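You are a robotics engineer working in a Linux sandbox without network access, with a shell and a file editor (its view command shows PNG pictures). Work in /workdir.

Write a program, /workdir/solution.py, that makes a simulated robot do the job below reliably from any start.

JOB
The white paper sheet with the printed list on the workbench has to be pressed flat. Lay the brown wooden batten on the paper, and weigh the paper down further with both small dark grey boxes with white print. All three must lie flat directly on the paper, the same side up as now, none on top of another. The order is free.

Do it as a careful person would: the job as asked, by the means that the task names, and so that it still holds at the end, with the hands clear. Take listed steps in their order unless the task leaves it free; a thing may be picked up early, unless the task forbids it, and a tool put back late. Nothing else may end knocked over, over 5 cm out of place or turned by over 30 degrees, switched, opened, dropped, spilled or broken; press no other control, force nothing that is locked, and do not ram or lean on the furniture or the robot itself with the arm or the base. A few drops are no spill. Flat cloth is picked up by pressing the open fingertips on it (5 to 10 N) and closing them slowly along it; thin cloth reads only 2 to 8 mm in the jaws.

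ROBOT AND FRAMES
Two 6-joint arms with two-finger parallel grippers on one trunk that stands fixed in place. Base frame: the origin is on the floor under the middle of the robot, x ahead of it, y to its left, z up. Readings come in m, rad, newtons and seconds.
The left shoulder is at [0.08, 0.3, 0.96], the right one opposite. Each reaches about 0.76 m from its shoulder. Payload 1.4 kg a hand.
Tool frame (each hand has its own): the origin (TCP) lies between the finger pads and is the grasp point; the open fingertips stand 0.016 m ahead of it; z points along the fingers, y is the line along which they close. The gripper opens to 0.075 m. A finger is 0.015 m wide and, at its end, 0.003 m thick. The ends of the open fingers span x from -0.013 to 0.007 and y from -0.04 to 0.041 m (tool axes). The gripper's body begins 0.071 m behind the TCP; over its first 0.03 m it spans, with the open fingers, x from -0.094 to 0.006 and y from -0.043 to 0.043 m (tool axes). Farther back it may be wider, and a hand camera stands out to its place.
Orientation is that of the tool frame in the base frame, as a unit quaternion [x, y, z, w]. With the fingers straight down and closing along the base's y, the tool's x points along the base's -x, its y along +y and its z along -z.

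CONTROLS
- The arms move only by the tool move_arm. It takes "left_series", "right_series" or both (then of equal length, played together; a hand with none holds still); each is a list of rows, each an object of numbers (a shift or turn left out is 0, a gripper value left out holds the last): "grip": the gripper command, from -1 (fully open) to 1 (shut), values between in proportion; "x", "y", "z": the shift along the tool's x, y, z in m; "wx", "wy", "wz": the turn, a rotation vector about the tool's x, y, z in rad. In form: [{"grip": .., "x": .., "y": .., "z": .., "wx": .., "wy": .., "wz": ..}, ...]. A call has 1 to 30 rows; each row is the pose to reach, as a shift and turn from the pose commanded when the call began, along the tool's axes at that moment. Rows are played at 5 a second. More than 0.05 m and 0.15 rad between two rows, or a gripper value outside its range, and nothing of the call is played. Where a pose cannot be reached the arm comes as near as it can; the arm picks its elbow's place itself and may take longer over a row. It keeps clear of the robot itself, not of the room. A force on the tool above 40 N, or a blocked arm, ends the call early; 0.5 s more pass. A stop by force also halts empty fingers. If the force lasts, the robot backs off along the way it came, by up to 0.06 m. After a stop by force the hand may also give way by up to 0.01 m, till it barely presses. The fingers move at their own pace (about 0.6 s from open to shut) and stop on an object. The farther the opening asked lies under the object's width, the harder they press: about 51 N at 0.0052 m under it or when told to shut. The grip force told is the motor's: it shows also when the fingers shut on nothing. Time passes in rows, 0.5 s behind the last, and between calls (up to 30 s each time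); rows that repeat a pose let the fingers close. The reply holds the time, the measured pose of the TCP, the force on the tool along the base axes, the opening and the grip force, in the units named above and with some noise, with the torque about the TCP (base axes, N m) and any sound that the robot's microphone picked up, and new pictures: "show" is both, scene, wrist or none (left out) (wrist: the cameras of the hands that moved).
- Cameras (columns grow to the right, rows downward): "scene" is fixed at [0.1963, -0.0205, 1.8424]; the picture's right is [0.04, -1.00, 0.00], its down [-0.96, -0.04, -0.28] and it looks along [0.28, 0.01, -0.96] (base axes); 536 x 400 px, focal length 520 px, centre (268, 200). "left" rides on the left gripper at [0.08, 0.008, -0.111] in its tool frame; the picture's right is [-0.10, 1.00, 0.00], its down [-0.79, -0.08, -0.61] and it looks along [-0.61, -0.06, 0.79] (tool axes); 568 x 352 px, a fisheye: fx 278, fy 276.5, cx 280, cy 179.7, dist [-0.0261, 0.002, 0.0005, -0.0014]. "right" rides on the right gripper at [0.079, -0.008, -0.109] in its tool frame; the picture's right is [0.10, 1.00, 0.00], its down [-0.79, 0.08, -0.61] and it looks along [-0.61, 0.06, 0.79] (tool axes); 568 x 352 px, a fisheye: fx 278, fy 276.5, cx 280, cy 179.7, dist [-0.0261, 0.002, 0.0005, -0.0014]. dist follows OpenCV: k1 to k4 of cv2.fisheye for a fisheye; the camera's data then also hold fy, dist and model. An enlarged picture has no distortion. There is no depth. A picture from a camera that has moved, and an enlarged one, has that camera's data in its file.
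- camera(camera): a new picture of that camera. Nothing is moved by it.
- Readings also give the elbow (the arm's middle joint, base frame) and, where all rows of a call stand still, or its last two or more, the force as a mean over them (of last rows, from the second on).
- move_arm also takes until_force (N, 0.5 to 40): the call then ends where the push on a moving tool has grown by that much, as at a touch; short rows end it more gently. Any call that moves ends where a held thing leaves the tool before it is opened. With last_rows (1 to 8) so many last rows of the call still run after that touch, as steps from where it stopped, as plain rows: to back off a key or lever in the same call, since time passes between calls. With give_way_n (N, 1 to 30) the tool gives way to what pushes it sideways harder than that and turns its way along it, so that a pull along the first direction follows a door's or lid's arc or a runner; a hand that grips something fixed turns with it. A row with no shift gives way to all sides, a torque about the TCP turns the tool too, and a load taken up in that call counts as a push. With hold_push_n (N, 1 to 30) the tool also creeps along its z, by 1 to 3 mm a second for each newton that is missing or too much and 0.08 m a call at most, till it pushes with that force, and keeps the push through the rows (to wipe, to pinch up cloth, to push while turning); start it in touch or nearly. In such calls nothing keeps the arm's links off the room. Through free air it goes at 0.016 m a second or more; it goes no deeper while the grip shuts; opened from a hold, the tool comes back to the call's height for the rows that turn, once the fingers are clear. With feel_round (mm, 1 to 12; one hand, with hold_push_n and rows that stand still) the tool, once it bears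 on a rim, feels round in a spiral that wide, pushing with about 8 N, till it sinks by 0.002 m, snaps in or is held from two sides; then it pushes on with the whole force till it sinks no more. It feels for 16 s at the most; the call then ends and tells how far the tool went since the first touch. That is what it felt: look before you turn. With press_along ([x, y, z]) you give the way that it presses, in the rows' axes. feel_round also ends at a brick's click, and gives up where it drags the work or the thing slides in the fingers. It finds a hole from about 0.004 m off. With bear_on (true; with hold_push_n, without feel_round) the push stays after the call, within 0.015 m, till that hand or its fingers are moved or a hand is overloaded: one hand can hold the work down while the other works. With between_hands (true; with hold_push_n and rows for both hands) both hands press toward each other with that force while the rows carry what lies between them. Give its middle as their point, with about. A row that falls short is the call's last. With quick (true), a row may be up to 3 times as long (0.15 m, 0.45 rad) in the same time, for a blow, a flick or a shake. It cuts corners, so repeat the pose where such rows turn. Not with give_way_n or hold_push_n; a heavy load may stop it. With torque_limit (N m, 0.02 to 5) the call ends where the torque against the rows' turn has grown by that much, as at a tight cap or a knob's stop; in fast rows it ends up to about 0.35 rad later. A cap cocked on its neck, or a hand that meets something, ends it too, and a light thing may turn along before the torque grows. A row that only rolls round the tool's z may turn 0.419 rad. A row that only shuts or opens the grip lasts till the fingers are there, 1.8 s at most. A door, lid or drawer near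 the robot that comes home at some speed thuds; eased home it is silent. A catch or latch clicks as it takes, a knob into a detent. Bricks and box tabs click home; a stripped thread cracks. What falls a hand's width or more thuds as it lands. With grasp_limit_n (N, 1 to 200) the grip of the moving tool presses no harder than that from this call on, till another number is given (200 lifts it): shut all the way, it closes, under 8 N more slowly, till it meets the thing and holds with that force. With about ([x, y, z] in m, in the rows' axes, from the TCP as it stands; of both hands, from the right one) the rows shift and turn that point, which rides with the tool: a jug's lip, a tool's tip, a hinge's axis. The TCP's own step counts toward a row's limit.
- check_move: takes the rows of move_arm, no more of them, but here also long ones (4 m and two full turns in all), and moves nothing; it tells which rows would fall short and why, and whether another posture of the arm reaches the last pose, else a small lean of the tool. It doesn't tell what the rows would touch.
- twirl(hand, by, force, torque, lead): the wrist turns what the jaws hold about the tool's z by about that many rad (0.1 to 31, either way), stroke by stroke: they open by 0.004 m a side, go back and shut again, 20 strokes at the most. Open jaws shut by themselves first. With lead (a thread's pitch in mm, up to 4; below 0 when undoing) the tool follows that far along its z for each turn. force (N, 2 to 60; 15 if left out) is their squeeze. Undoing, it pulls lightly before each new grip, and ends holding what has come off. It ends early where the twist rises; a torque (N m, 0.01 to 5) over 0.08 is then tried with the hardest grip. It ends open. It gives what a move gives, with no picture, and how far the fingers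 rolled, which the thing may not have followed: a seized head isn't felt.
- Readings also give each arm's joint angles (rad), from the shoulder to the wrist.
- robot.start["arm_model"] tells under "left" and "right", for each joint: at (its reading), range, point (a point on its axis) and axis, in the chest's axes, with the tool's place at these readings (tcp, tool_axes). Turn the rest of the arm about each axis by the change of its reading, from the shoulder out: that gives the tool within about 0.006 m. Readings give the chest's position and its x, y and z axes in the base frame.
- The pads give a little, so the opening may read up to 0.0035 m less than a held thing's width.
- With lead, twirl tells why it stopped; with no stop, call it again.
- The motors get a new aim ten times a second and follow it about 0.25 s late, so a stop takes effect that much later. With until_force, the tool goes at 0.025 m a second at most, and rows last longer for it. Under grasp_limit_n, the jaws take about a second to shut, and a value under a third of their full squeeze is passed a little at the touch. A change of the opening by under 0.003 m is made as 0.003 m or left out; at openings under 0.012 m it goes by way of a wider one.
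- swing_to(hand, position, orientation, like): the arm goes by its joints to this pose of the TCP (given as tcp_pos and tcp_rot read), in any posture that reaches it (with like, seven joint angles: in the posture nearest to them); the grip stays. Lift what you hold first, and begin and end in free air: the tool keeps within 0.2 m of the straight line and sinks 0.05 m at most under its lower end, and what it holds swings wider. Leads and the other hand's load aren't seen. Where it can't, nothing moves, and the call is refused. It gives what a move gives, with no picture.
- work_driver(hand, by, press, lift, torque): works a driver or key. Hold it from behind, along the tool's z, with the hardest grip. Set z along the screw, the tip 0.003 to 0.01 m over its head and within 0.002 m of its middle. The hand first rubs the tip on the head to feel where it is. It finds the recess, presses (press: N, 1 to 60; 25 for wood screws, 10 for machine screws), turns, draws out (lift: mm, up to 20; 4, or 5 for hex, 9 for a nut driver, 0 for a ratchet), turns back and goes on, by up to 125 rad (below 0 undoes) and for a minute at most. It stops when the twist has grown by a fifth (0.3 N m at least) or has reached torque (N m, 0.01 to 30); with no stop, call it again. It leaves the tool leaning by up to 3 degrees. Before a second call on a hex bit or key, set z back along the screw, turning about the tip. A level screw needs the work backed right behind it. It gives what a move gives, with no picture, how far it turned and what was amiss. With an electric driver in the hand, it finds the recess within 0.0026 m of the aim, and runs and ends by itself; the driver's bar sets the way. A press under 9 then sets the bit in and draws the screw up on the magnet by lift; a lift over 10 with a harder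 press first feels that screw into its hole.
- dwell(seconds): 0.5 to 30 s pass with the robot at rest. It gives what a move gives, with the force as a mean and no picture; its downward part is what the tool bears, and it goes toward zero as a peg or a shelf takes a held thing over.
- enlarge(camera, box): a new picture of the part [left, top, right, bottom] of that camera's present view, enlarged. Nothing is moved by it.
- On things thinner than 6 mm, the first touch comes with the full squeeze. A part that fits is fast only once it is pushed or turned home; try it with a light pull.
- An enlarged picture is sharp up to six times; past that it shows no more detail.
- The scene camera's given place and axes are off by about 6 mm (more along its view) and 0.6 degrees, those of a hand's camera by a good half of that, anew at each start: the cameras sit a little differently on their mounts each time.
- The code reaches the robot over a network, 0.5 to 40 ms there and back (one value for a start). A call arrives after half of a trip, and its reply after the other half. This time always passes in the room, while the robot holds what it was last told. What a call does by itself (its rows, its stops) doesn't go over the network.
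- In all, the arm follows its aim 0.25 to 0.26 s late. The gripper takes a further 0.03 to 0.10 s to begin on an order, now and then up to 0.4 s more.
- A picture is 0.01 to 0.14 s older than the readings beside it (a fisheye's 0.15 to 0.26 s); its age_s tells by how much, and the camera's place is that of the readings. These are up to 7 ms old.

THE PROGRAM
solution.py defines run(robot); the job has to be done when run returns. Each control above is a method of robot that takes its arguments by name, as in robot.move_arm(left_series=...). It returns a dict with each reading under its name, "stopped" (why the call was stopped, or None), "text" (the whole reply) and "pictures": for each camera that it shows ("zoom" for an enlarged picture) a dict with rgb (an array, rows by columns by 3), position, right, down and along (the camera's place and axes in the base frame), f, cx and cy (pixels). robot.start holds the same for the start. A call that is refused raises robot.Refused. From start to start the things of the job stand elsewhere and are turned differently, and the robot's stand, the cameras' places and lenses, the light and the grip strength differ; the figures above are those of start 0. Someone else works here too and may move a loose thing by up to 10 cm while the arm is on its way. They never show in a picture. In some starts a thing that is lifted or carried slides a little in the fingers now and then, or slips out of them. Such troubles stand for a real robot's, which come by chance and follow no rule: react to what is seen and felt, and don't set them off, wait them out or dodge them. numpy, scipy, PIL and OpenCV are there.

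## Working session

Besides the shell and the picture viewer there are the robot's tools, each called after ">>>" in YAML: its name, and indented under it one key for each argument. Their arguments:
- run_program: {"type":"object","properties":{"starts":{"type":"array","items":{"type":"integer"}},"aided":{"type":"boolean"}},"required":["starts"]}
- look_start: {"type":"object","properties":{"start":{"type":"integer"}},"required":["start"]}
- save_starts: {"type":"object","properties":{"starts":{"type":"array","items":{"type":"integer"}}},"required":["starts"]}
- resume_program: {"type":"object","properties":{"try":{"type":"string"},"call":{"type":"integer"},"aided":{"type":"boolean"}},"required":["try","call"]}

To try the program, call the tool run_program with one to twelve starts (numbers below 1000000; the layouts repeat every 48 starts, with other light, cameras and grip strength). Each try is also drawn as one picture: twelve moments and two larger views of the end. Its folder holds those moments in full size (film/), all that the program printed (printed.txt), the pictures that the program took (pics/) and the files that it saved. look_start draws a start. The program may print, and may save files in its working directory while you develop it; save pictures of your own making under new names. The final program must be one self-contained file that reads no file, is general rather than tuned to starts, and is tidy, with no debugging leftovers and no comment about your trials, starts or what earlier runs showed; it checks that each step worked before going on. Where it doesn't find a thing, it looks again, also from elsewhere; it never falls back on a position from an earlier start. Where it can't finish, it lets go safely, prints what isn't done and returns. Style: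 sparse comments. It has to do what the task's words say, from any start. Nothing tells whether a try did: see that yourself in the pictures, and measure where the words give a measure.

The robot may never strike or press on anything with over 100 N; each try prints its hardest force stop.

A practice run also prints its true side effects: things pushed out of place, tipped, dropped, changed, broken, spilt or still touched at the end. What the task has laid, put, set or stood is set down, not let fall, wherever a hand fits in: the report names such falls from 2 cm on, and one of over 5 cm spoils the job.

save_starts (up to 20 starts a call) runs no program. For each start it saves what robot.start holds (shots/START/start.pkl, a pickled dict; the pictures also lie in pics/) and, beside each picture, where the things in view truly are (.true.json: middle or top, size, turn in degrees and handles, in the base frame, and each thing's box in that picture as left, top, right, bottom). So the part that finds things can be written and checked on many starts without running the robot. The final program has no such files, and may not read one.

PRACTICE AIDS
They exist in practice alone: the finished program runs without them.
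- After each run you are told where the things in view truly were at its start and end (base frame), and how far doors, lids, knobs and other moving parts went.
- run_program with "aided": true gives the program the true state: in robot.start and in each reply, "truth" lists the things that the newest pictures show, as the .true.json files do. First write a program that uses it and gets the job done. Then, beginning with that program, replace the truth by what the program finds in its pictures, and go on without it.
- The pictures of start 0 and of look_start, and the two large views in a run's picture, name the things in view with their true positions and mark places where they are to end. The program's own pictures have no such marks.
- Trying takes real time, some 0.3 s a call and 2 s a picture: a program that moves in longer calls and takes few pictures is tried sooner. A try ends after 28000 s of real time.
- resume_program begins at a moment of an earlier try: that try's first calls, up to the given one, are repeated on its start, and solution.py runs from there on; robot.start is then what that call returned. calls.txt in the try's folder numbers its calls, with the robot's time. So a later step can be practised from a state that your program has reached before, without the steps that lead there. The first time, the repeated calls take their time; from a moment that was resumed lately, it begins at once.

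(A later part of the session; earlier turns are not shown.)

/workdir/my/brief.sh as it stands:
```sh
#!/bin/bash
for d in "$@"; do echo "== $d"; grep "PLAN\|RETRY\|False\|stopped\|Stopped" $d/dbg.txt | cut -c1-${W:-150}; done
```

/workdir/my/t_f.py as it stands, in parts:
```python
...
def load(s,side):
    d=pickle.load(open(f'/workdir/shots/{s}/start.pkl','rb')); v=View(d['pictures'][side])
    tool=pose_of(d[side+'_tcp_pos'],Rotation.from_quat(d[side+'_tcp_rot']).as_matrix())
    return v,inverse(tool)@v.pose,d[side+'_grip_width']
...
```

>>> run_program:
  starts: [27,28,29,30,31,32,34,35,38,40,41,43]
  aided: true

```text
start 27: the program ran to its end; ended at 244 s after 110 calls; force stops 0; side effects: none; picture: runs/020_start27/film.png
truly, at the start (base frame, m): rough batten middle [0.63, -0.03, 0.895], turned 31.0 degrees; punch list middle [0.437, -0.016, 0.881], its own corners [[0.311, -0.039, 0.88], [0.432, -0.143, 0.88], [0.563, 0.007, 0.88], [0.442, 0.112, 0.88]], 100% lying open; one-inch brad box middle [0.681, -0.168, 0.897], turned 167.0 degrees; one-inch brad box middle [0.578, 0.101, 0.897], turned 17.0 degrees; battery charger middle [0.735, 0.226, 0.904], turned -45.0 degrees
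truly, at the end (base frame, m): rough batten middle [0.394, 0.025, 0.895], turned 44.0 degrees; punch list middle [0.431, -0.011, 0.88], its own corners [[0.303, -0.021, 0.88], [0.412, -0.137, 0.88], [0.559, -0.001, 0.88], [0.449, 0.116, 0.88]], 100% lying open; one-inch brad box middle [0.421, -0.074, 0.897], turned -137.0 degrees; one-inch brad box middle [0.496, 0.007, 0.897], turned -51.0 degrees
truly, parts that move: radio volume knob turns from 0 (shut) to 240 (open) degrees: 0 at the start, 0 to 0 on the way, 0 at the end; radio tuning knob turns from 0 (shut) to 240 (open) degrees: 60 at the start, 60 to 60 on the way, 60 at the end; radio aerial turns from 0 (shut) to 90 (open) degrees: -0 at the start, -0 to -0 on the way, -0 at the end
Trying anew: stopped in row 17 (right hand): the held thing left the tool; the commanded pose is now the measured one
The batten and both boxes lie on the paper.

start 28: the program ran to its end; ended at 214 s after 93 calls; force stops 0; side effects: none; picture: runs/020_start28/film.png
truly, at the start (base frame, m): rough batten middle [0.538, -0.115, 0.895], turned 62.0 degrees; punch list middle [0.402, -0.051, 0.881], its own corners [[0.276, -0.074, 0.88], [0.396, -0.179, 0.88], [0.528, -0.028, 0.88], [0.407, 0.077, 0.88]], 100% lying open; one-inch brad box middle [0.602, -0.237, 0.897], turned -62.0 degrees; one-inch brad box middle [0.568, 0.141, 0.897], turned 8.0 degrees; battery charger middle [0.7, 0.191, 0.904], turned -45.0 degrees; battery charger cord middle [0.803, 0.217, 1.001]
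truly, at the end (base frame, m): rough batten middle [0.363, -0.016, 0.895], turned 49.0 degrees; punch list middle [0.402, -0.051, 0.88], its own corners [[0.276, -0.074, 0.88], [0.396, -0.179, 0.88], [0.528, -0.028, 0.88], [0.407, 0.077, 0.88]], 100% lying open; one-inch brad box middle [0.463, -0.036, 0.897], turned 49.0 degrees; one-inch brad box middle [0.38, -0.112, 0.897], turned -40.0 degrees; battery charger middle [0.7, 0.191, 0.904], turned -45.0 degrees
truly, parts that move: radio volume knob turns from 0 (shut) to 240 (open) degrees: 0 at the start, 0 to 0 on the way, 0 at the end; radio tuning knob turns from 0 (shut) to 240 (open) degrees: 60 at the start, 60 to 60 on the way, 60 at the end; radio aerial turns from 0 (shut) to 90 (open) degrees: -0 at the start, -0 to -0 on the way, -0 at the end
The batten and both boxes lie on the paper.

start 29: the program ran to its end; ended at 171 s after 78 calls; force stops 0; side effects: none; picture: runs/020_start29/film.png
truly, at the start (base frame, m): rough batten middle [0.505, -0.156, 0.895], turned -136.0 degrees; punch list middle [0.402, -0.051, 0.881], its own corners [[0.276, -0.074, 0.88], [0.396, -0.179, 0.88], [0.528, -0.028, 0.88], [0.407, 0.077, 0.88]], 100% lying open; one-inch brad box middle [0.651, -0.214, 0.897], turned 8.0 degrees; one-inch brad box middle [0.484, 0.167, 0.897], turned -109.0 degrees; battery charger middle [0.7, 0.191, 0.904], turned -45.0 degrees; battery charger cord middle [0.803, 0.217, 1.001]
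truly, at the end (base frame, m): rough batten middle [0.44, -0.085, 0.895], turned -131.0 degrees; punch list middle [0.402, -0.051, 0.88], its own corners [[0.276, -0.074, 0.88], [0.396, -0.179, 0.88], [0.528, -0.028, 0.88], [0.407, 0.077, 0.88]], 100% lying open; one-inch brad box middle [0.405, 0.011, 0.897], turned 49.0 degrees; one-inch brad box middle [0.34, -0.078, 0.897], turned -41.0 degrees; battery charger middle [0.7, 0.191, 0.904], turned -45.0 degrees
truly, parts that move: radio volume knob turns from 0 (shut) to 240 (open) degrees: 0 at the start, 0 to 0 on the way, 0 at the end; radio tuning knob turns from 0 (shut) to 240 (open) degrees: 60 at the start, 60 to 60 on the way, 60 at the end; outlet reset button slides from 0 (shut) to 3 (open) mm: -0 at the start, -0 to -0 on the way, -0 at the end; outlet test button slides from 0 (shut) to 3 (open) mm: -0 at the start, -0 to -0 on the way, -0 at the end; radio aerial turns from 0 (shut) to 90 (open) degrees: -0 at the start, -0 to -0 on the way, -0 at the end
The batten and both boxes lie on the paper.

start 30: the program ran to its end; ended at 275 s after 116 calls; force stops 0; side effects: none; picture: runs/020_start30/film.png
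truly, at the start (base frame, m): rough batten middle [0.586, -0.12, 0.895], turned -141.0 degrees; punch list middle [0.402, -0.051, 0.881], its own corners [[0.276, -0.074, 0.88], [0.396, -0.179, 0.88], [0.528, -0.028, 0.88], [0.407, 0.077, 0.88]], 100% lying open; one-inch brad box middle [0.723, -0.254, 0.897], turned 157.0 degrees; one-inch brad box middle [0.551, 0.097, 0.897], turned 7.0 degrees; battery charger middle [0.7, 0.191, 0.904], turned -45.0 degrees; battery charger cord middle [0.803, 0.217, 1.001]
truly, at the end (base frame, m): rough batten middle [0.361, -0.016, 0.895], turned -131.0 degrees; punch list middle [0.402, -0.051, 0.88], its own corners [[0.276, -0.074, 0.88], [0.396, -0.179, 0.88], [0.528, -0.028, 0.88], [0.407, 0.077, 0.88]], 100% lying open; one-inch brad box middle [0.398, -0.114, 0.897], turned -131.0 degrees; one-inch brad box middle [0.462, -0.023, 0.897], turned -42.0 degrees; battery charger middle [0.7, 0.191, 0.904], turned -45.0 degrees
truly, parts that move: radio volume knob turns from 0 (shut) to 240 (open) degrees: 0 at the start, 0 to 0 on the way, 0 at the end; radio tuning knob turns from 0 (shut) to 240 (open) degrees: 60 at the start, 60 to 60 on the way, 60 at the end; radio aerial turns from 0 (shut) to 90 (open) degrees: -0 at the start, -0 to -0 on the way, -0 at the end; moisture meter button slides from 0 (shut) to 3 (open) mm: -0 at the start, -0 to -0 on the way, -0 at the end; laser measure button slides from 0 (shut) to 3 (open) mm: -0 at the start, -0 to -0 on the way, -0 at the end
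Trying anew: stopped in row 6 (left hand): the held thing left the tool; the commanded pose is now the measured one
Trying anew: the box is not where it was
Trying anew: stopped in row 16 (right hand): the held thing left the tool; the commanded pose is now the measured one
The batten and both boxes lie on the paper.

start 31: the program ran to its end; ended at 168 s after 75 calls; force stops 0; side effects: none; picture: runs/020_start31/film.png
truly, at the start (base frame, m): rough batten middle [0.584, 0.031, 0.895], turned -142.0 degrees; punch list middle [0.472, 0.091, 0.881], its own corners [[0.346, 0.067, 0.88], [0.467, -0.037, 0.88], [0.598, 0.114, 0.88], [0.478, 0.218, 0.88]], 100% lying open; one-inch brad box middle [0.631, -0.163, 0.897], turned -5.0 degrees; one-inch brad box middle [0.586, 0.23, 0.897], turned -165.0 degrees
truly, at the end (base frame, m): rough batten middle [0.432, 0.124, 0.895], turned -131.0 degrees; punch list middle [0.472, 0.09, 0.88], its own corners [[0.346, 0.067, 0.88], [0.467, -0.037, 0.88], [0.598, 0.113, 0.88], [0.478, 0.218, 0.88]], 100% lying open; one-inch brad box middle [0.471, 0.029, 0.897], turned 48.0 degrees; one-inch brad box middle [0.531, 0.118, 0.897], turned 139.0 degrees
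truly, parts that move: radio volume knob turns from 0 (shut) to 240 (open) degrees: 0 at the start, 0 to 0 on the way, 0 at the end; radio tuning knob turns from 0 (shut) to 240 (open) degrees: 60 at the start, 60 to 60 on the way, 60 at the end
The batten and both boxes lie on the paper.

start 32: the program ran to its end; ended at 191 s after 82 calls; force stops 0; side effects: none; picture: runs/020_start32/film.png
truly, at the start (base frame, m): rough batten middle [0.584, -0.107, 0.895], turned -132.0 degrees; punch list middle [0.402, -0.051, 0.881], its own corners [[0.276, -0.074, 0.88], [0.396, -0.179, 0.88], [0.528, -0.028, 0.88], [0.407, 0.077, 0.88]], 100% lying open; one-inch brad box middle [0.612, -0.332, 0.897], turned 172.0 degrees; one-inch brad box middle [0.532, 0.147, 0.897], turned 60.0 degrees; battery charger middle [0.7, 0.191, 0.904], turned -45.0 degrees; battery charger cord middle [0.803, 0.217, 1.001]
truly, at the end (base frame, m): rough batten middle [0.363, -0.016, 0.895], turned -131.0 degrees; punch list middle [0.402, -0.051, 0.88], its own corners [[0.276, -0.074, 0.88], [0.397, -0.179, 0.88], [0.528, -0.028, 0.88], [0.407, 0.077, 0.88]], 100% lying open; one-inch brad box middle [0.398, -0.114, 0.897], turned -131.0 degrees; one-inch brad box middle [0.462, -0.021, 0.897], turned -41.0 degrees; battery charger middle [0.7, 0.191, 0.904], turned -45.0 degrees
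truly, parts that move: radio volume knob turns from 0 (shut) to 240 (open) degrees: 0 at the start, 0 to 0 on the way, 0 at the end; radio tuning knob turns from 0 (shut) to 240 (open) degrees: 60 at the start, 60 to 60 on the way, 60 at the end; radio aerial turns from 0 (shut) to 90 (open) degrees: -0 at the start, -0 to -0 on the way, -0 at the end
Trying anew: the box is not where it was
The batten and both boxes lie on the paper.

start 34: the program ran to its end; ended at 184 s after 83 calls; force stops 0; side effects: none; picture: runs/020_start34/film.png
truly, at the start (base frame, m): rough batten middle [0.55, -0.11, 0.895], turned 26.0 degrees; punch list middle [0.402, -0.051, 0.881], its own corners [[0.276, -0.074, 0.88], [0.396, -0.179, 0.88], [0.528, -0.028, 0.88], [0.407, 0.077, 0.88]], 100% lying open; one-inch brad box middle [0.607, -0.253, 0.897], turned 39.0 degrees; one-inch brad box middle [0.526, 0.168, 0.897], turned 177.0 degrees; battery charger middle [0.7, 0.191, 0.904], turned -45.0 degrees; battery charger cord middle [0.803, 0.217, 1.001]
truly, at the end (base frame, m): rough batten middle [0.364, -0.017, 0.895], turned 49.0 degrees; punch list middle [0.402, -0.051, 0.88], its own corners [[0.276, -0.074, 0.88], [0.396, -0.179, 0.88], [0.528, -0.028, 0.88], [0.407, 0.077, 0.88]], 100% lying open; one-inch brad box middle [0.4, -0.115, 0.897], turned 49.0 degrees; one-inch brad box middle [0.463, -0.023, 0.897], turned 139.0 degrees; battery charger middle [0.7, 0.191, 0.904], turned -45.0 degrees
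truly, parts that move: radio volume knob turns from 0 (shut) to 240 (open) degrees: 0 at the start, 0 to 0 on the way, 0 at the end; radio tuning knob turns from 0 (shut) to 240 (open) degrees: 60 at the start, 60 to 60 on the way, 60 at the end; radio aerial turns from 0 (shut) to 90 (open) degrees: -0 at the start, -0 to -0 on the way, -0 at the end; moisture meter button slides from 0 (shut) to 3 (open) mm: -0 at the start, -0 to -0 on the way, -0 at the end; laser measure button slides from 0 (shut) to 3 (open) mm: -0 at the start, -0 to -0 on the way, -0 at the end
Trying anew: the box is not where it was
The batten and both boxes lie on the paper.

start 35: the program ran to its end; ended at 230 s after 96 calls; force stops 0; side effects: none; picture: runs/020_start35/film.png
truly, at the start (base frame, m): rough batten middle [0.6, 0.043, 0.895], turned -139.0 degrees; punch list middle [0.402, 0.02, 0.881], its own corners [[0.276, -0.003, 0.88], [0.396, -0.108, 0.88], [0.528, 0.043, 0.88], [0.407, 0.148, 0.88]], 100% lying open; one-inch brad box middle [0.602, -0.132, 0.897], turned 84.0 degrees; one-inch brad box middle [0.571, 0.173, 0.897], turned 38.0 degrees; battery charger middle [0.7, 0.262, 0.904], turned -45.0 degrees
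truly, at the end (base frame, m): rough batten middle [0.361, 0.052, 0.895], turned -131.0 degrees; punch list middle [0.402, 0.02, 0.88], its own corners [[0.276, -0.003, 0.88], [0.396, -0.108, 0.88], [0.528, 0.043, 0.88], [0.407, 0.148, 0.88]], 100% lying open; one-inch brad box middle [0.399, -0.045, 0.897], turned 49.0 degrees; one-inch brad box middle [0.461, 0.05, 0.897], turned -41.0 degrees; battery charger middle [0.7, 0.262, 0.904], turned -45.0 degrees
truly, parts that move: radio volume knob turns from 0 (shut) to 240 (open) degrees: 0 at the start, 0 to 0 on the way, 0 at the end; radio tuning knob turns from 0 (shut) to 240 (open) degrees: 60 at the start, 60 to 60 on the way, 60 at the end; radio aerial turns from 0 (shut) to 90 (open) degrees: -0 at the start, -0 to -0 on the way, -0 at the end; outlet reset button slides from 0 (shut) to 3 (open) mm: -0 at the start, -0 to -0 on the way, -0 at the end; outlet test button slides from 0 (shut) to 3 (open) mm: -0 at the start, -0 to -0 on the way, -0 at the end; moisture meter button slides from 0 (shut) to 3 (open) mm: -0 at the start, -0 to -0 on the way, -0 at the end
Trying anew: the box is not where it was
The batten and both boxes lie on the paper.

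start 38: the program ran to its end; ended at 303 s after 125 calls; force stops 0; side effects: none; picture: runs/020_start38/film.png
truly, at the start (base frame, m): rough batten middle [0.684, -0.184, 0.895], turned -82.0 degrees; punch list middle [0.437, -0.086, 0.881], its own corners [[0.311, -0.109, 0.88], [0.432, -0.214, 0.88], [0.563, -0.063, 0.88], [0.442, 0.042, 0.88]], 100% lying open; one-inch brad box middle [0.53, -0.291, 0.897], turned 153.0 degrees; one-inch brad box middle [0.596, 0.121, 0.897], turned 127.0 degrees; battery charger middle [0.735, 0.156, 0.904], turned -45.0 degrees
truly, at the end (base frame, m): rough batten middle [0.475, -0.121, 0.895], turned 49.0 degrees; punch list middle [0.437, -0.087, 0.88], its own corners [[0.311, -0.11, 0.88], [0.432, -0.215, 0.88], [0.563, -0.064, 0.88], [0.442, 0.041, 0.88]], 100% lying open; one-inch brad box middle [0.374, -0.1, 0.897], turned -131.0 degrees; one-inch brad box middle [0.455, -0.022, 0.897], turned 138.0 degrees
truly, parts that move: radio volume knob turns from 0 (shut) to 240 (open) degrees: 0 at the start, 0 to 0 on the way, 0 at the end; radio tuning knob turns from 0 (shut) to 240 (open) degrees: 60 at the start, 60 to 60 on the way, 60 at the end; outlet reset button slides from 0 (shut) to 3 (open) mm: -0 at the start, -0 to -0 on the way, -0 at the end; outlet test button slides from 0 (shut) to 3 (open) mm: -0 at the start, -0 to -0 on the way, -0 at the end; radio aerial turns from 0 (shut) to 90 (open) degrees: -0 at the start, -0 to -0 on the way, -0 at the end
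Trying anew: stopped in row 6 (right hand): the held thing left the tool; the commanded pose is now the measured one
Trying anew: the box is not where it was
The batten and both boxes lie on the paper.

start 40: the program ran to its end; ended at 164 s after 75 calls; force stops 0; side effects: none; picture: runs/020_start40/film.png
truly, at the start (base frame, m): rough batten middle [0.626, -0.039, 0.895], turned 45.0 degrees; punch list middle [0.402, -0.051, 0.881], its own corners [[0.276, -0.074, 0.88], [0.396, -0.179, 0.88], [0.528, -0.028, 0.88], [0.407, 0.077, 0.88]], 100% lying open; one-inch brad box middle [0.623, -0.21, 0.897], turned 18.0 degrees; one-inch brad box middle [0.519, 0.075, 0.897], turned 126.0 degrees; battery charger middle [0.7, 0.191, 0.904], turned -45.0 degrees; battery charger cord middle [0.803, 0.217, 1.001]
truly, at the end (base frame, m): rough batten middle [0.441, -0.085, 0.895], turned 49.0 degrees; punch list middle [0.402, -0.051, 0.88], its own corners [[0.276, -0.074, 0.88], [0.396, -0.179, 0.88], [0.528, -0.028, 0.88], [0.407, 0.077, 0.88]], 100% lying open; one-inch brad box middle [0.34, -0.062, 0.897], turned 49.0 degrees; one-inch brad box middle [0.417, 0.017, 0.897], turned 139.0 degrees; battery charger middle [0.7, 0.191, 0.904], turned -45.0 degrees
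truly, parts that move: radio volume knob turns from 0 (shut) to 240 (open) degrees: 0 at the start, 0 to 0 on the way, 0 at the end; radio tuning knob turns from 0 (shut) to 240 (open) degrees: 60 at the start, 60 to 60 on the way, 60 at the end; moisture meter button slides from 0 (shut) to 3 (open) mm: -0 at the start, -0 to -0 on the way, -0 at the end; radio aerial turns from 0 (shut) to 90 (open) degrees: -0 at the start, -0 to -0 on the way, -0 at the end
The batten and both boxes lie on the paper.

start 41: the program ran to its end; ended at 187 s after 80 calls; force stops 0; side effects: none; picture: runs/020_start41/film.png
truly, at the start (base frame, m): rough batten middle [0.562, -0.056, 0.895], turned -32.0 degrees; punch list middle [0.402, -0.122, 0.881], its own corners [[0.276, -0.145, 0.88], [0.396, -0.25, 0.88], [0.528, -0.099, 0.88], [0.407, 0.006, 0.88]], 100% lying open; one-inch brad box middle [0.585, -0.294, 0.897], turned -54.0 degrees; one-inch brad box middle [0.506, 0.15, 0.897], turned -149.0 degrees; battery charger middle [0.7, 0.12, 0.904], turned -45.0 degrees; battery charger cord middle [0.803, 0.146, 1.001]
truly, at the end (base frame, m): rough batten middle [0.44, -0.156, 0.895], turned 49.0 degrees; punch list middle [0.402, -0.122, 0.88], its own corners [[0.276, -0.145, 0.88], [0.397, -0.25, 0.88], [0.528, -0.099, 0.88], [0.407, 0.006, 0.88]], 100% lying open; one-inch brad box middle [0.339, -0.148, 0.897], turned -40.0 degrees; one-inch brad box middle [0.42, -0.056, 0.897], turned 139.0 degrees; battery charger middle [0.7, 0.12, 0.904], turned -45.0 degrees
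truly, parts that move: radio volume knob turns from 0 (shut) to 240 (open) degrees: 0 at the start, 0 to 0 on the way, 0 at the end; radio tuning knob turns from 0 (shut) to 240 (open) degrees: 60 at the start, 60 to 60 on the way, 60 at the end; radio aerial turns from 0 (shut) to 90 (open) degrees: -0 at the start, -0 to -0 on the way, -0 at the end; outlet reset button slides from 0 (shut) to 3 (open) mm: -0 at the start, -0 to -0 on the way, -0 at the end; outlet test button slides from 0 (shut) to 3 (open) mm: -0 at the start, -0 to -0 on the way, -0 at the end
The batten and both boxes lie on the paper.

start 43: the program ran to its end; ended at 162 s after 78 calls; force stops 0; side effects: none; picture: runs/020_start43/film.png
truly, at the start (base frame, m): rough batten middle [0.506, -0.183, 0.895], turned -123.0 degrees; punch list middle [0.402, -0.051, 0.881], its own corners [[0.276, -0.074, 0.88], [0.396, -0.179, 0.88], [0.528, -0.028, 0.88], [0.407, 0.077, 0.88]], 100% lying open; one-inch brad box middle [0.537, -0.301, 0.897], turned 18.0 degrees; one-inch brad box middle [0.617, 0.089, 0.897], turned 153.0 degrees; battery charger middle [0.7, 0.191, 0.904], turned -45.0 degrees; battery charger cord middle [0.803, 0.217, 1.001]
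truly, at the end (base frame, m): rough batten middle [0.362, -0.016, 0.895], turned -131.0 degrees; punch list middle [0.402, -0.051, 0.88], its own corners [[0.276, -0.074, 0.88], [0.396, -0.179, 0.88], [0.528, -0.028, 0.88], [0.407, 0.077, 0.88]], 100% lying open; one-inch brad box middle [0.397, -0.115, 0.897], turned 48.0 degrees; one-inch brad box middle [0.46, -0.021, 0.897], turned 139.0 degrees; battery charger middle [0.7, 0.191, 0.904], turned -45.0 degrees
truly, parts that move: radio volume knob turns from 0 (shut) to 240 (open) degrees: 0 at the start, 0 to 0 on the way, 0 at the end; radio tuning knob turns from 0 (shut) to 240 (open) degrees: 60 at the start, 60 to 60 on the way, 60 at the end; moisture meter button slides from 0 (shut) to 3 (open) mm: -0 at the start, -0 to -0 on the way, -0 at the end; outlet reset button slides from 0 (shut) to 3 (open) mm: -0 at the start, -0 to -0 on the way, -0 at the end; outlet test button slides from 0 (shut) to 3 (open) mm: -0 at the start, -0 to -0 on the way, -0 at the end; radio aerial turns from 0 (shut) to 90 (open) degrees: -0 at the start, -0 to -0 on the way, -0 at the end
The batten and both boxes lie on the paper.
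```

```bash
cd /workdir; python3 my/chk.py runs/020_*; my/brief.sh runs/020_* | grep -v "0. 0. 0.\] \[0. 0. 0" | grep -v "look v.* False err.*change \[ *-\?0\. " | grep -v "^stopped"
```

```text
runs/020_start27 OK  ten in by -13,8 z895; box in by 10,11 z897; box in by 9,6 z897 gaps [41, 22, 38]
runs/020_start28 OK  ten in by -11,9 z895; box in by 9,15 z897; box in by 10,16 z897 gaps [41, 16, 42]
runs/020_start29 OK  ten in by -10,10 z895; box in by 11,13 z897; box in by 10,11 z897 gaps [41, 21, 41]
runs/020_start30 OK  ten in by -10,7 z895; box in by 10,12 z897; box in by 10,12 z897 gaps [44, 21, 41]
runs/020_start31 OK  ten in by -11,8 z895; box in by 13,11 z897; box in by 11,14 z897 gaps [43, 20, 37]
runs/020_start32 OK  ten in by -11,9 z895; box in by 10,13 z897; box in by 9,14 z897 gaps [43, 19, 43]
runs/020_start34 OK  ten in by -11,10 z895; box in by 11,10 z897; box in by 10,12 z897 gaps [43, 20, 42]
runs/020_start35 OK  ten in by -13,9 z895; box in by 9,10 z897; box in by 10,15 z897 gaps [44, 18, 43]
runs/020_start38 OK  ten in by -11,10 z895; box in by 9,12 z897; box in by 9,11 z897 gaps [42, 21, 43]
runs/020_start40 OK  ten in by -10,9 z895; box in by 11,12 z897; box in by 10,7 z897 gaps [43, 26, 41]
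runs/020_start41 OK  ten in by -11,10 z895; box in by 9,9 z897; box in by 9,10 z897 gaps [22, 22, 64]
runs/020_start43 OK  ten in by -10,8 z895; box in by 8,12 z897; box in by 10,16 z897 gaps [43, 18, 43]
== runs/020_start27
RETRY stopped in row 17 (right hand): the held thing left the tool; the commanded pose is now the measured one
PLAN 15 CARRY off 30 batten right tilt 45 slack 41 (631,-18,31) -> (397,28,49) got (541,-61,36)
PLAN 30 CARRY off 0 batten right tilt 33 slack 55 (541,-61,36) -> (397,29,50) got (395,28,50)
PLAN 50 CARRY off 10 box left tilt 39 slack 38 (578,113,18) -> (497,24,140) got (499,21,136)
PLAN 71 CARRY off 10 box right tilt 50 slack 26 (682,-156,169) -> (434,-68,50) got (435,-73,48)
PLAN 90 CARRY off 0 box right tilt 15 slack 69 (435,-73,48) -> (421,-62,43) got (421,-63,44)
== runs/020_start28
PLAN 15 CARRY off 0 batten right tilt 33 slack 52 (528,-105,62) -> (351,-8,49) got (352,-6,49)
PLAN 36 CARRY off 0 box left tilt 33 slack 53 (557,150,7) -> (371,-106,139) got (369,-102,139)
PLAN 56 PUSH tip 28-67j way 103 len 45 box right tilt 38 slack 27 (588,-225,119) -> (567,-247,131) got (576,-237,129)
PLAN 68 CARRY off 0 box right tilt 45 slack 40 (576,-237,129) -> (452,-29,49) got (451,-27,49)
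== runs/020_start29
PLAN 15 CARRY off 0 batten right tilt 15 slack 42 (511,-153,43) -> (447,-80,49) got (447,-81,49)
PLAN 35 CARRY off 0 box left tilt 15 slack 48 (493,171,75) -> (347,-74,139) got (346,-74,139)
PLAN 58 CARRY off 0 box right tilt 45 slack 51 (658,-211,8) -> (411,17,49) got (412,16,49)
== runs/020_start30
PLAN 15 CARRY off 0 batten right tilt 39 slack 54 (579,-116,39) -> (355,-14,49) got (356,-12,49)
RETRY stopped in row 6 (left hand): the held thing left the tool; the commanded pose is now the measured one
PLAN 35 CARRY off 0 box left tilt 33 slack 57 (545,101,6) -> (377,-112,139) got (535,74,0)
RETRY the box is not where it was
PLAN 51 CARRY off 0 box left tilt 33 slack 59 (535,74,0) -> (377,-112,139) got (571,113,0)
PLAN 59 CARRY off 0 box left tilt 39 slack 70 (572,113,0) -> (457,-19,139) got (455,-20,139)
RETRY stopped in row 16 (right hand): the held thing left the tool; the commanded pose is now the measured one
PLAN 79 CARRY off 18 box right tilt 55 slack 12 (717,-249,156) -> (393,-111,49) got (455,-20,138)
PLAN 95 CARRY off 0 box right tilt 50 slack 39 (668,-237,166) -> (393,-111,49) got (392,-110,49)
== runs/020_start31
PLAN 15 CARRY off 30 batten right tilt 45 slack 52 (599,33,37) -> (448,126,48) got (447,127,49)
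PLAN 35 CARRY off 0 box left tilt 39 slack 58 (603,232,16) -> (548,120,139) got (546,120,139)
PLAN 55 CARRY off 0 box right tilt 45 slack 48 (646,-164,175) -> (483,29,49) got (485,30,48)
== runs/020_start32
PLAN 15 CARRY off 0 batten right tilt 39 slack 42 (589,-114,48) -> (367,-23,49) got (367,-21,49)
RETRY the box is not where it was
PLAN 35 CARRY off 10 box right tilt 50 slack 19 (537,142,60) -> (468,-45,49) got (448,141,60)
PLAN 40 CARRY off 0 box right tilt 39 slack 60 (617,-340,173) -> (402,-120,49) got (402,-120,49)
PLAN 60 CARRY off 0 box left tilt 25 slack 69 (448,141,60) -> (467,-29,139) got (467,-27,139)
== runs/020_start34
PLAN 15 CARRY off 0 batten right tilt 25 slack 48 (549,-108,26) -> (361,-17,49) got (365,-17,50)
RETRY the box is not where it was
PLAN 35 CARRY off 0 box right tilt 33 slack 51 (606,-248,40) -> (399,-113,49) got (523,167,178)
PLAN 40 CARRY off 10 box right tilt 39 slack 38 (633,-325,43) -> (399,-113,49) got (401,-113,49)
PLAN 63 CARRY off 0 box left tilt 25 slack 69 (523,167,178) -> (463,-22,139) got (463,-22,139)
== runs/020_start35
PLAN 15 CARRY off 30 batten right tilt 45 slack 32 (601,37,41) -> (363,48,49) got (364,48,49)
RETRY the box is not where it was
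PLAN 35 CARRY off 0 box left tilt 39 slack 38 (573,167,39) -> (465,42,139) got (504,195,37)
PLAN 42 CARRY off 0 box left tilt 25 slack 73 (504,195,37) -> (465,42,139) got (465,47,138)
PLAN 62 PUSH tip -50-67j way 73 len 60 box right tilt 48 slack 42 (604,-137,84) -> (567,-118,64) got (585,-126,67)
PLAN 74 CARRY off 0 box right tilt 45 slack 38 (585,-126,67) -> (400,-49,49) got (401,-50,49)
== runs/020_start38
RETRY stopped in row 6 (right hand): the held thing left the tool; the commanded pose is now the measured one
PLAN 15 CARRY off 0 box right tilt 25 slack 71 (532,-300,154) -> (375,-107,49) got (531,-297,154)
PLAN 29 CARRY off 0 box right tilt 25 slack 71 (531,-297,154) -> (376,-108,49) got (375,-110,49)
RETRY the box is not where it was
PLAN 49 CARRY off 28 box left tilt 39 slack 50 (596,112,127) -> (457,-32,139) got (375,-110,49)
PLAN 57 CARRY off 0 box left tilt 39 slack 37 (573,56,128) -> (457,-32,139) got (456,-32,139)
PLAN 77 PUSH tip 115-44j way 118 len 105 batten left tilt 68 slack 15 (686,-192,99) -> (652,-240,119) got (662,-247,118)
PLAN 91 PUSH tip 69-57j way 89 len 90 batten right tilt 48 slack 27 (662,-247,118) -> (614,-276,136) got (626,-268,137)
PLAN 103 CARRY off 30 batten right tilt 45 slack 36 (626,-268,137) -> (477,-130,49) got (476,-130,49)
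== runs/020_start40
PLAN 15 CARRY off 0 box left tilt 25 slack 40 (514,79,127) -> (414,16,139) got (411,21,139)
PLAN 35 CARRY off 0 box right tilt 39 slack 43 (619,-208,18) -> (333,-60,49) got (334,-59,49)
PLAN 55 CARRY off 30 batten right tilt 45 slack 34 (622,-35,46) -> (434,-81,49) got (434,-84,49)
== runs/020_start41
PLAN 15 CARRY off 0 box right tilt 39 slack 42 (579,-290,127) -> (331,-148,140) got (330,-147,140)
PLAN 37 CARRY off 30 batten right tilt 45 slack 28 (551,-52,148) -> (431,-153,50) got (430,-154,49)
PLAN 59 CARRY off 0 box left tilt 25 slack 61 (493,153,32) -> (410,-55,140) got (409,-54,140)
== runs/020_start43
PLAN 15 CARRY off 0 batten right tilt 15 slack 51 (517,-168,57) -> (375,-1,49) got (375,1,48)
PLAN 35 CARRY off 0 box right tilt 15 slack 50 (547,-285,17) -> (410,-97,49) got (409,-98,48)
PLAN 55 CARRY off 0 box left tilt 45 slack 50 (632,106,152) -> (476,-7,139) got (473,-5,139)
```

View /workdir/runs/020_start27/film.png

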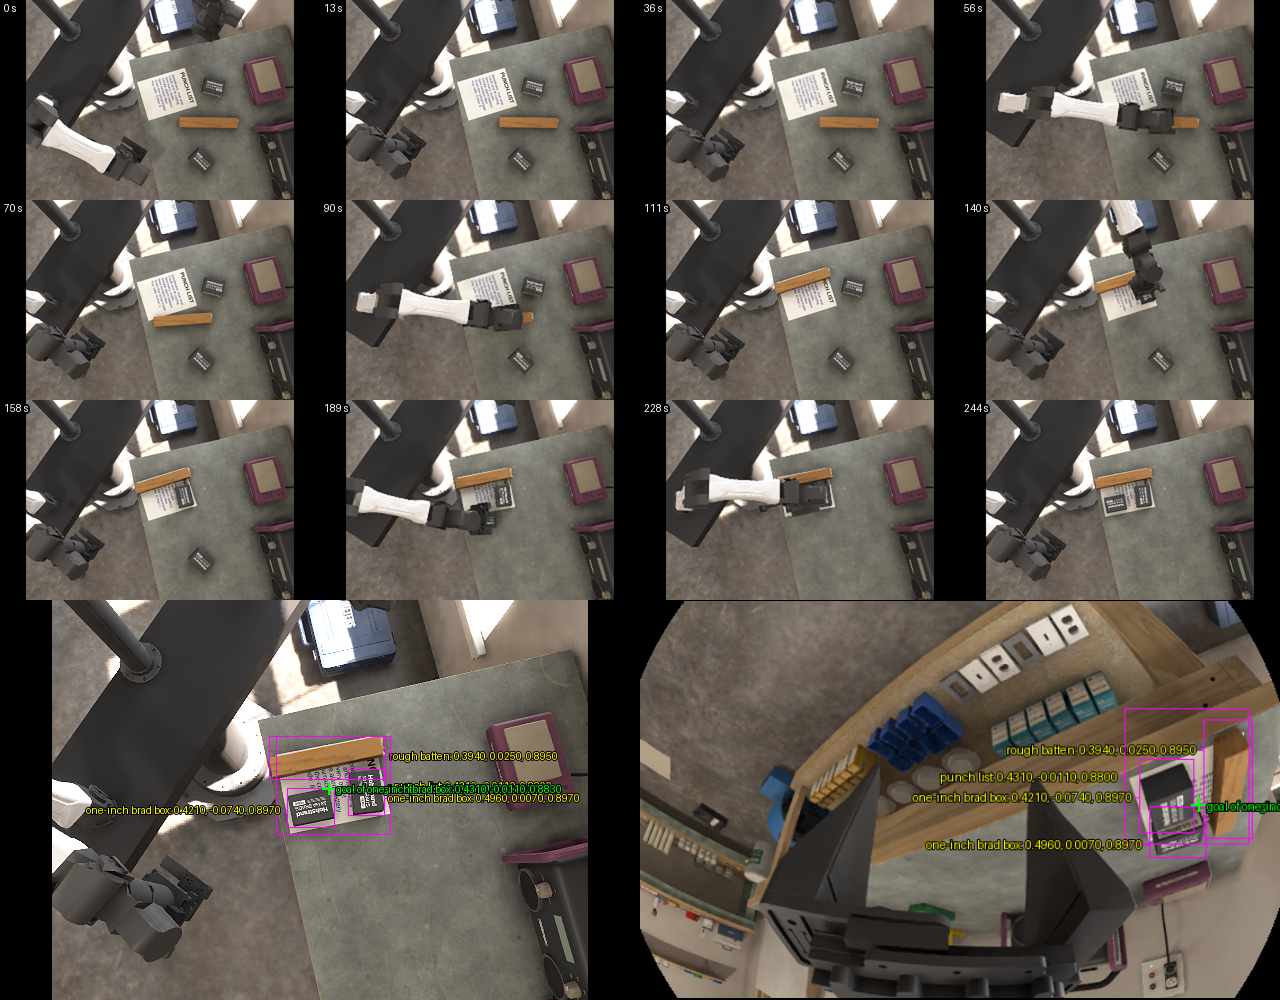

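```bash
cd /workdir; python3 - <<'F'
import pickle,numpy as np
for d in ('020_start27','019_start25','019_start11'):
    L=pickle.load(open(f'runs/{d}/log.pkl','rb'))[0]; last=None
    for n,r in L:
        for t in r.get('truth') or []:
            if t['name'].endswith('list'):
                c=[v for k,v in t.items() if 'corner' in k][0]
                if c!=last: print(d,n,r.get('time_s'),c)
                last=c
F
awk '/^plan CARRY off 10 box right/,/^PLAN 71/' runs/020_start27/dbg.txt | grep -v truth | cut -c1-200
```

```text
020_start27 camera None [[0.442, 0.112, 0.88], [0.311, -0.039, 0.88], [0.432, -0.143, 0.88], [0.563, 0.007, 0.88]]
020_start27 camera None [[0.441, 0.112, 0.88], [0.311, -0.04, 0.88], [0.432, -0.144, 0.88], [0.562, 0.008, 0.88]]
020_start27 camera None [[0.441, 0.112, 0.88], [0.311, -0.04, 0.88], [0.432, -0.144, 0.88], [0.563, 0.007, 0.88]]
020_start27 move_arm 191.7 [[0.303, -0.021, 0.88], [0.412, -0.137, 0.88], [0.559, -0.001, 0.88], [0.449, 0.116, 0.88]]
019_start25 camera None [[0.442, 0.042, 0.88], [0.311, -0.109, 0.88], [0.432, -0.214, 0.88], [0.563, -0.063, 0.88]]
019_start25 camera None [[0.447, 0.04, 0.88], [0.316, -0.111, 0.88], [0.438, -0.216, 0.88], [0.568, -0.064, 0.88]]
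019_start11 camera None [[0.407, 0.077, 0.88], [0.276, -0.074, 0.88], [0.396, -0.179, 0.88], [0.528, -0.028, 0.88]]
019_start11 camera None [[0.405, 0.076, 0.88], [0.277, -0.077, 0.88], [0.4, -0.18, 0.88], [0.528, -0.026, 0.88]]
019_start11 move_arm 146.6 [[0.405, 0.077, 0.88], [0.277, -0.077, 0.88], [0.4, -0.18, 0.88], [0.528, -0.026, 0.88]]
019_start11 camera None [[0.405, 0.076, 0.88], [0.277, -0.077, 0.88], [0.4, -0.18, 0.88], [0.528, -0.026, 0.88]]
plan CARRY off 10 box right tilt 50 slack 26 (682,-156,169) -> (434,-68,50) call 71
     mv 73 169.2 [-1.11 -0.09 -5.92] dq [-0.05  0.4   0.26  0.1  -0.3   0.01] trim [-0.06  0.09 -0.18 -0.07 -0.01  0.07] F [-5.8, -2.7, -1.1] 0.0749
   look v21 True err [-2.88  9.17 -0.04] [0.77 0.37 0.86] change [-1.29  1.51  1.28] [ 0.1  -0.18  0.29] [77.  0.  0.  0.] [77.  0.  0.  0.]
     mv 75 172.6 [ 1.28  0.88 -0.43] dq [-0.05  0.19 -0.16 -0.24 -0.35 -0.02] trim [-0.03  0.01 -0.11  0.04  0.14  0.08] F [-2.1, -0.2, 0.8] 0.0749
   look v22 True err [-3.13 11.31  0.1 ] [1.02 0.48 1.  ] change [-0.29  2.12  0.23] [0.25 0.15 0.13] [71.  0.  0.  0.] [77.  0.  0.  0.]
     mv 77 176.7 [-1.1  -0.14 -1.45] dq [ 0.01  0.    0.13  0.19 -0.05  0.01] trim [-0.03  0.01 -0.15 -0.02  0.16  0.07] F [-14.3, -4.3, -1.0] 0.0749
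  at grasp [ 1.79 -0.36  0.13] z -1.4529162215850544
     mv 79 180.8 [-0.71 -1.19 -2.6 ] dq [-0.08  0.1   0.2   0.05 -0.03 -0.24] trim [-0.01 -0.02 -0.21 -0.04  0.17  0.14] F [-2.5, 0.1, -3.2] 0.0583
   in hand [ 2.06  0.18 -2.48] [0.02 0.65 0.07] [7.] [40.]
   look v23 False err [-3.08 11.46  0.06] [1.04 0.46 0.99] change [0. 0. 0.] [-0. -0.  0.] [0. 0. 0.] [0. 0. 0.]
  carry height 25.0
     mv 82 191.0 [-0.76 -1.92 -2.  ] dq [-0.03  0.09 -0.05  0.59  0.39 -0.08] trim [ 0.   -0.07 -0.19 -0.33 -0.03  0.18] F [4.3, 1.5, -2.9] 0.0565
   in hand [18.36  0.32 10.88] [ 0.05 -3.6   0.19] [60.77] [67.22]
   look v24 True err [-2.93 10.21  2.09] [-0.1  -1.44  2.04] change [2.1  0.99 0.64] [-0.7  -2.3   1.03] [ 0. 53. 31.] [  7. 102.  47.]
  over place [-0.81 -3.56  1.18] [ 1.57 -4.14  1.  ]
     mv 84 193.5 [ 4.19 -0.14  4.71] dq [-0.34 -0.32 -0.   -0.97 -0.23 -0.01] trim [ 0.   -0.07 -0.19 -0.33 -0.03  0.18] F [-3.6, -3.2, -2.2] 0.0565
     mv 85 194.8 [ 4.   -0.13  4.39] dq [-0.23 -0.15 -0.39 -0.36  0.   -0.13] trim [ 0.   -0.07 -0.19 -0.33 -0.03  0.18] F [-3.8, -2.4, 1.0] 0.0565
  down [ 4.   -0.13  2.39]
     mv 87 200.0 [3.36 2.13 4.83] dq [ 0.05  0.04 -0.62 -0.36 -0.14 -0.04] trim [ 0.   -0.07 -0.19 -0.33 -0.03  0.18] F [2.5, 1.3, 0.8] 0.0716
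     mv 88 204.3 [1.14 0.85 1.76] dq [ 0.27 -0.25 -0.14 -0.16  0.21  0.64] trim [-0.13  0.05 -0.11 -0.25 -0.13 -0.14] F [-0.5, -0.1, -1.4] 0.0745
   fit box 0.81 0.71
   fit box 0.72 0.95
   fit batten 0.93 0.85
   fit paper 0.05 0.96
 survey v25 [('box', [496.0, 19.0], 129.0), ('box', [435.0, -73.0], 48.0), ('batten', [391.0, 36.0], 43.9), ('paper', [431.0, 1.0], 43.3)]
PLAN 71 CARRY off 10 box right tilt 50 slack 26 (682,-156,169) -> (434,-68,50) got (435,-73,48)
```

```bash
cd /workdir; python3 - <<'F'
import re,glob,numpy as np
for d in sorted(glob.glob('runs/01[5-9]_*')+glob.glob('runs/02*')):
    plan=''
    for l in open(d+'/dbg.txt'):
        if l.startswith('plan'): plan=l.strip()[:50]; k=0
        if 'in hand' in l:
            v=[np.array(x.split(),float) for x in re.findall(r'\[(.*?)\]',l)]; k+=1
            ok=v[2][0]>.4*v[3][0]+5
            if ok and (np.linalg.norm(v[0])>6 or np.abs(v[1]).max()>5): print(d[5:],plan,k,v[0],v[1],v[2],v[3])
F
```

```text
015_start3 plan CARRY off 10 box right tilt 45 slack 37 (575, 1 [6.82 0.14 6.  ] [ 0.06 -4.11 -0.1 ] [45.] [59.39]
015_start3 plan CARRY off 10 box right tilt 45 slack 37 (575, 2 [-4.8   0.11 -3.85] [ 0.1   9.08 -0.13] [43.28] [50.57]
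015_start7 plan CARRY off 0 box left tilt 33 slack 39 (555,21 1 [-0.44  0.09  1.03] [-0.04  7.3   0.03] [29.] [58.]
015_start7 plan CARRY off 0 box left tilt 33 slack 39 (555,21 2 [-3.39 -0.14 -4.01] [ -0.1  -11.24  -0.02] [58.] [60.]
015_start7 plan CARRY off 10 box right tilt 39 slack 40 (602, 2 [3.56 0.16 5.36] [ 0.11 -2.13  0.02] [56.48] [59.48]
016_start16 plan CARRY off 18 box left tilt 55 slack 10 (751,1 2 [-8.56 -0.25 -2.82] [-0.13  4.63 -0.  ] [24.] [37.]
016_start24 plan CARRY off 10 box right tilt 39 slack 41 (633, 3 [3.96 0.08 5.26] [ 0.04 -0.28  0.06] [52.] [60.]
016_start24 plan CARRY off 10 box right tilt 39 slack 41 (633, 4 [-2.74 -0.05 -2.27] [ 0.01  5.66 -0.12] [47.] [54.]
016_start26 plan CARRY off 10 box right tilt 50 slack 34 (688, 1 [ 1.36  0.05 -0.89] [ 0.12 -6.99 -0.08] [38.32] [53.32]
016_start42 plan CARRY off 10 box right tilt 50 slack 33 (672, 3 [-5.15  0.06 -3.64] [ 0.04  3.81 -0.03] [24.] [34.]
017_start12 plan RAKE tip 103-22j way 83 len 105 box left tilt 1 [ 4.82 -0.14 -4.76] [-0.09 -0.25 -0.17] [22.] [40.75]
017_start39 plan CARRY off 55 batten left tilt 50 slack 34 (61 1 [13.78  0.2   8.31] [-0.35 -1.43 -0.11] [58.58] [69.58]
017_start39 plan CARRY off 55 batten left tilt 50 slack 34 (61 2 [6.67 0.06 2.25] [-0.24  8.79  0.39] [53.43] [55.43]
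017_start39 plan CARRY off 10 box left tilt 50 slack 36 (530,- 2 [4.84 0.04 4.24] [-0.02  2.53  0.02] [46.58] [52.58]
018_start45 plan CARRY off 10 box left tilt 45 slack 23 (559,- 2 [-7.06  0.1  -5.28] [0.01 5.08 0.07] [22.] [33.]
019_start11 plan RELAY off 30 batten left tilt 39 slack 35 (52 2 [5.81 0.42 7.84] [ 0.2  -8.64  0.17] [59.05] [59.05]
019_start11 plan CARRY off 0 box left tilt 33 slack 52 (547,10 3 [-1.96  0.09 -1.55] [0.06 5.81 0.04] [41.] [55.]
019_start15 plan CARRY off 0 box right tilt 45 slack 44 (639,- 3 [18.81  0.52  8.29] [ 0.04 -3.12  0.42] [67.73] [76.61]
019_start18 plan CARRY off 0 box right tilt 55 slack 22 (639,- 3 [-9.48 -0.04 -4.39] [-0.11  7.31  0.16] [27.] [36.]
019_start19 plan CARRY off 28 box right tilt 55 slack 13 (631, 1 [0.26 0.25 1.38] [ 0.14 -7.76 -0.14] [43.36] [56.28]
019_start25 plan CARRY off 0 box left tilt 45 slack 48 (567,72 1 [ 4.84 -0.26  4.61] [-0.08  1.03 -0.11] [35.] [56.]
020_start27 plan CARRY off 10 box left tilt 39 slack 38 (578,1 2 [-2.08  0.17 -4.38] [ 0.   -5.58 -0.03] [44.] [55.]
020_start27 plan CARRY off 10 box left tilt 39 slack 38 (578,1 3 [-2.72  0.   -0.4 ] [ 0.16 10.29 -0.23] [35.] [47.29]
020_start27 plan CARRY off 10 box right tilt 50 slack 26 (682, 2 [18.36  0.32 10.88] [ 0.05 -3.6   0.19] [60.77] [67.22]
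020_start28 plan CARRY off 0 box right tilt 45 slack 40 (576,- 2 [ 0.98  0.03 -0.25] [ 0.02 -6.73 -0.14] [39.] [55.]
020_start28 plan CARRY off 0 box right tilt 45 slack 40 (576,- 3 [4.99 0.19 4.16] [ 0.18 -5.83 -0.09] [34.] [63.]
020_start28 plan CARRY off 0 box right tilt 45 slack 40 (576,- 4 [-9.3  -0.13 -9.27] [-0.03  2.98 -0.15] [47.] [53.]
020_start29 plan CARRY off 0 batten right tilt 15 slack 42 (51 2 [1.39 0.12 6.13] [ 0.11 -1.79  0.16] [49.29] [49.29]
020_start31 plan CARRY off 0 box right tilt 45 slack 48 (646,- 2 [-2.21  0.15 -3.48] [ 0.17 -5.45 -0.16] [47.] [57.]
020_start34 plan CARRY off 10 box right tilt 39 slack 38 (633, 2 [-2.36  0.08 -4.38] [ 0.13 -8.09 -0.23] [46.] [52.]
020_start34 plan CARRY off 10 box right tilt 39 slack 38 (633, 3 [ 3.42 -0.    5.19] [-0.07 -0.21  0.06] [43.] [56.]
020_start35 plan CARRY off 0 box left tilt 25 slack 73 (504,19 1 [ 2.84 -0.35  7.57] [-0.16  1.02 -0.17] [40.] [68.]
020_start35 plan CARRY off 0 box left tilt 25 slack 73 (504,19 2 [-4.86  0.01 -9.62] [ 0.07 -2.02 -0.02] [51.] [62.]
020_start38 plan CARRY off 0 box left tilt 39 slack 37 (573,56 2 [1.26 0.07 2.02] [ 0.08 -6.36 -0.1 ] [46.] [60.]
020_start41 plan CARRY off 30 batten right tilt 45 slack 28 (5 1 [-3.61 -0.16 -4.83] [-0.18 -0.47  0.1 ] [53.98] [57.98]
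020_start43 plan CARRY off 0 box left tilt 45 slack 50 (632,10 1 [ 7.49 -0.11  4.73] [ 0.    1.77 -0.13] [38.] [60.]
020_start43 plan CARRY off 0 box left tilt 45 slack 50 (632,10 2 [-1.22 -0.38 -0.12] [-0.02  5.61 -0.22] [48.] [56.]
020_start43 plan CARRY off 0 box left tilt 45 slack 50 (632,10 3 [-6.4  -0.05 -4.98] [-0.08  4.    0.09] [29.] [40.]
020_start43 plan CARRY off 0 box left tilt 45 slack 50 (632,10 4 [-7.77  0.01  0.74] [ 0.04  4.93 -0.06] [24.] [32.]
```

```bash
cd /workdir; grep -h "carry height" runs/019_*/dbg.txt runs/020_*/dbg.txt | awk '{printf "%.0f\n",$3}' | sort -n | uniq -c; grep -l "carry height [4-9]" runs/019_*/dbg.txt runs/020_*/dbg.txt; awk '/^plan CARRY off 0 box right/,/^PLAN 35/' runs/019_start15/dbg.txt | grep -v truth | cut -c1-170
```

```text
     75 25
      5 48
runs/019_start14/dbg.txt
runs/019_start20/dbg.txt
runs/019_start21/dbg.txt
runs/020_start29/dbg.txt
plan CARRY off 0 box right tilt 45 slack 44 (639,-340,13) -> (327,-56,49) call 35
     mv 36 83.7 [-1.09 -1.03 -4.98] dq [-0.08  0.4   0.16  0.15  0.14 -0.09] trim [-0.06  0.02 -0.21 -0.12 -0.09 -0.11] F [-4.4, 1.0, -1.5] 0.0749
   mount right [ 0.01  1.77  2.2   0.7   0.02 -0.76] [0.94]
   look v11 True err [-17.83   1.66  12.71] [-1.68 -4.65  3.16] change [-15.31 -16.5    0.09] [-1.22 -0.62 -0.43] [81.  0. 66.  0.] [81.  0. 66.  0.]
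     mv 38 87.3 [-1.77 -0.11 -1.69] dq [ 0.06 -0.06  0.24  0.28  0.25 -0.3 ] trim [-0.08  0.05 -0.32 -0.24 -0.21  0.03] F [-6.3, 0.1, -0.9] 0.0749
   mount right [ 0.07  1.76  2.    0.85  0.02 -0.79] [0.92]
   look v12 True err [-17.21  -0.51  12.08] [-1.39 -4.73  3.02] change [ 0.22 -2.59 -1.13] [ 0.04 -0.06 -0.13] [83.  0. 46.  0.] [85.  0. 46.  0.]
     mv 40 91.4 [-0.59  0.11 -0.15] dq [-0.02 -0.13  0.25 -0.07 -0.06  0.09] trim [-0.07  0.1  -0.41 -0.22 -0.18 -0.  ] F [-8.0, 0.2, -0.3] 0.0749
  at grasp [ 0.5   0.24 -0.29] z -0.14771528536383638
     mv 42 95.7 [ 0.9   0.15 -2.14] dq [ 0.02 -0.09  0.79 -0.99  0.05  0.27] trim [-0.08  0.12 -0.65  0.09 -0.2  -0.09] F [-7.7, 0.9, -3.7] 0.0569
   in hand [ 5.88  0.22 -2.08] [0.05 2.24 0.04] [13.] [57.]
   look v13 True err [-17.66  -0.3   11.71] [-1.49 -4.55  3.22] change [-0.13  0.16 -0.85] [-0.18  0.17  0.2 ] [ 0. 31.  0.] [ 0. 31.  0.]
  carry height 25.0
     mv 45 105.2 [-1.45  0.04  1.16] dq [ 0.01 -0.1  -0.39  0.88 -0.33 -0.15] trim [-0.08  0.17 -0.46 -0.35 -0.03 -0.01] F [3.4, 1.3, -2.6] 0.0569
   in hand [ 6.61  0.4  -1.5 ] [0.01 3.34 0.19] [18.] [58.]
   look v14 True err [-19.14  12.64  11.33] [ 1.58 -4.11  3.45] change [-1.37  1.75  1.62] [-0.11  0.09  0.19] [  0.  90. 101.] [  0.  90. 130.]
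  over place [-2.01  1.66 26.68] [-0.21  0.47  0.67]
     mv 47 107.7 [4.87 3.62 8.52] dq [-0.   -0.17 -1.18  0.07  0.05  0.26] trim [-0.08  0.26  0.13 -0.39 -0.06 -0.15] F [-1.9, 1.0, 2.7] 0.0569
   in hand [18.81  0.52  8.29] [ 0.04 -3.12  0.42] [67.73] [76.61]
   look v15 True err [-20.    13.64  12.05] [ 1.71 -4.23  3.58] change [-0.84  1.14  0.38] [ 0.25 -0.06  0.17] [  2.  92. 125.] [ 25.  92. 125.]
  over place [-2.35 -1.28  2.16] [ 3.63 -2.83 -0.41]
     mv 49 110.2 [3.59 4.33 4.96] dq [ 0.07 -0.11 -0.27 -1.13 -0.33 -0.15] trim [-0.08  0.26  0.13 -0.39 -0.06 -0.15] F [-2.2, -3.0, -0.8] 0.0569
     mv 50 111.6 [4.35 2.61 4.62] dq [-0.14 -0.09 -0.29 -0.96 -0.17 -0.04] trim [-0.08  0.26  0.13 -0.39 -0.06 -0.15] F [-1.5, -0.5, 3.2] 0.0569
  down [4.35 2.61 2.62]
     mv 52 115.7 [-0.19 -1.16 -0.61] dq [-0.1  -0.27  0.44 -0.3   0.   -0.29] trim [-0.08  0.26  0.13 -0.39 -0.06 -0.15] F [-0.3, 0.5, -2.5] 0.072
     mv 53 116.8 [1.07 0.27 0.85] dq [ 0.02 -0.32  0.4  -0.77  0.13 -0.19] trim [-0.09  0.42 -0.07 -0.   -0.12 -0.05] F [0.2, 1.1, -1.6] 0.072
     mv 54 121.0 [-0.56 -0.21 -4.91] dq [-0.12  0.54  0.55 -0.3  -0.03  0.22] trim [-0.03  0.15 -0.35  0.15 -0.11 -0.16] F [-1.9, 0.6, -2.3] 0.0749
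   fit box 0.66 0.95
   fit box 0.62 0.72
   fit batten 0.86 0.97
   fit paper 0.05 0.98
 survey v16 [('box', [330.0, -54.0], 48.9), ('box', [406.0, 22.0], 138.7), ('batten', [593.0, -42.0], 51.1), ('paper', [389.0, -44.0], 48.8)]
PLAN 35 CARRY off 0 box right tilt 45 slack 44 (639,-340,13) -> (327,-56,49) got (330,-54,49)
```

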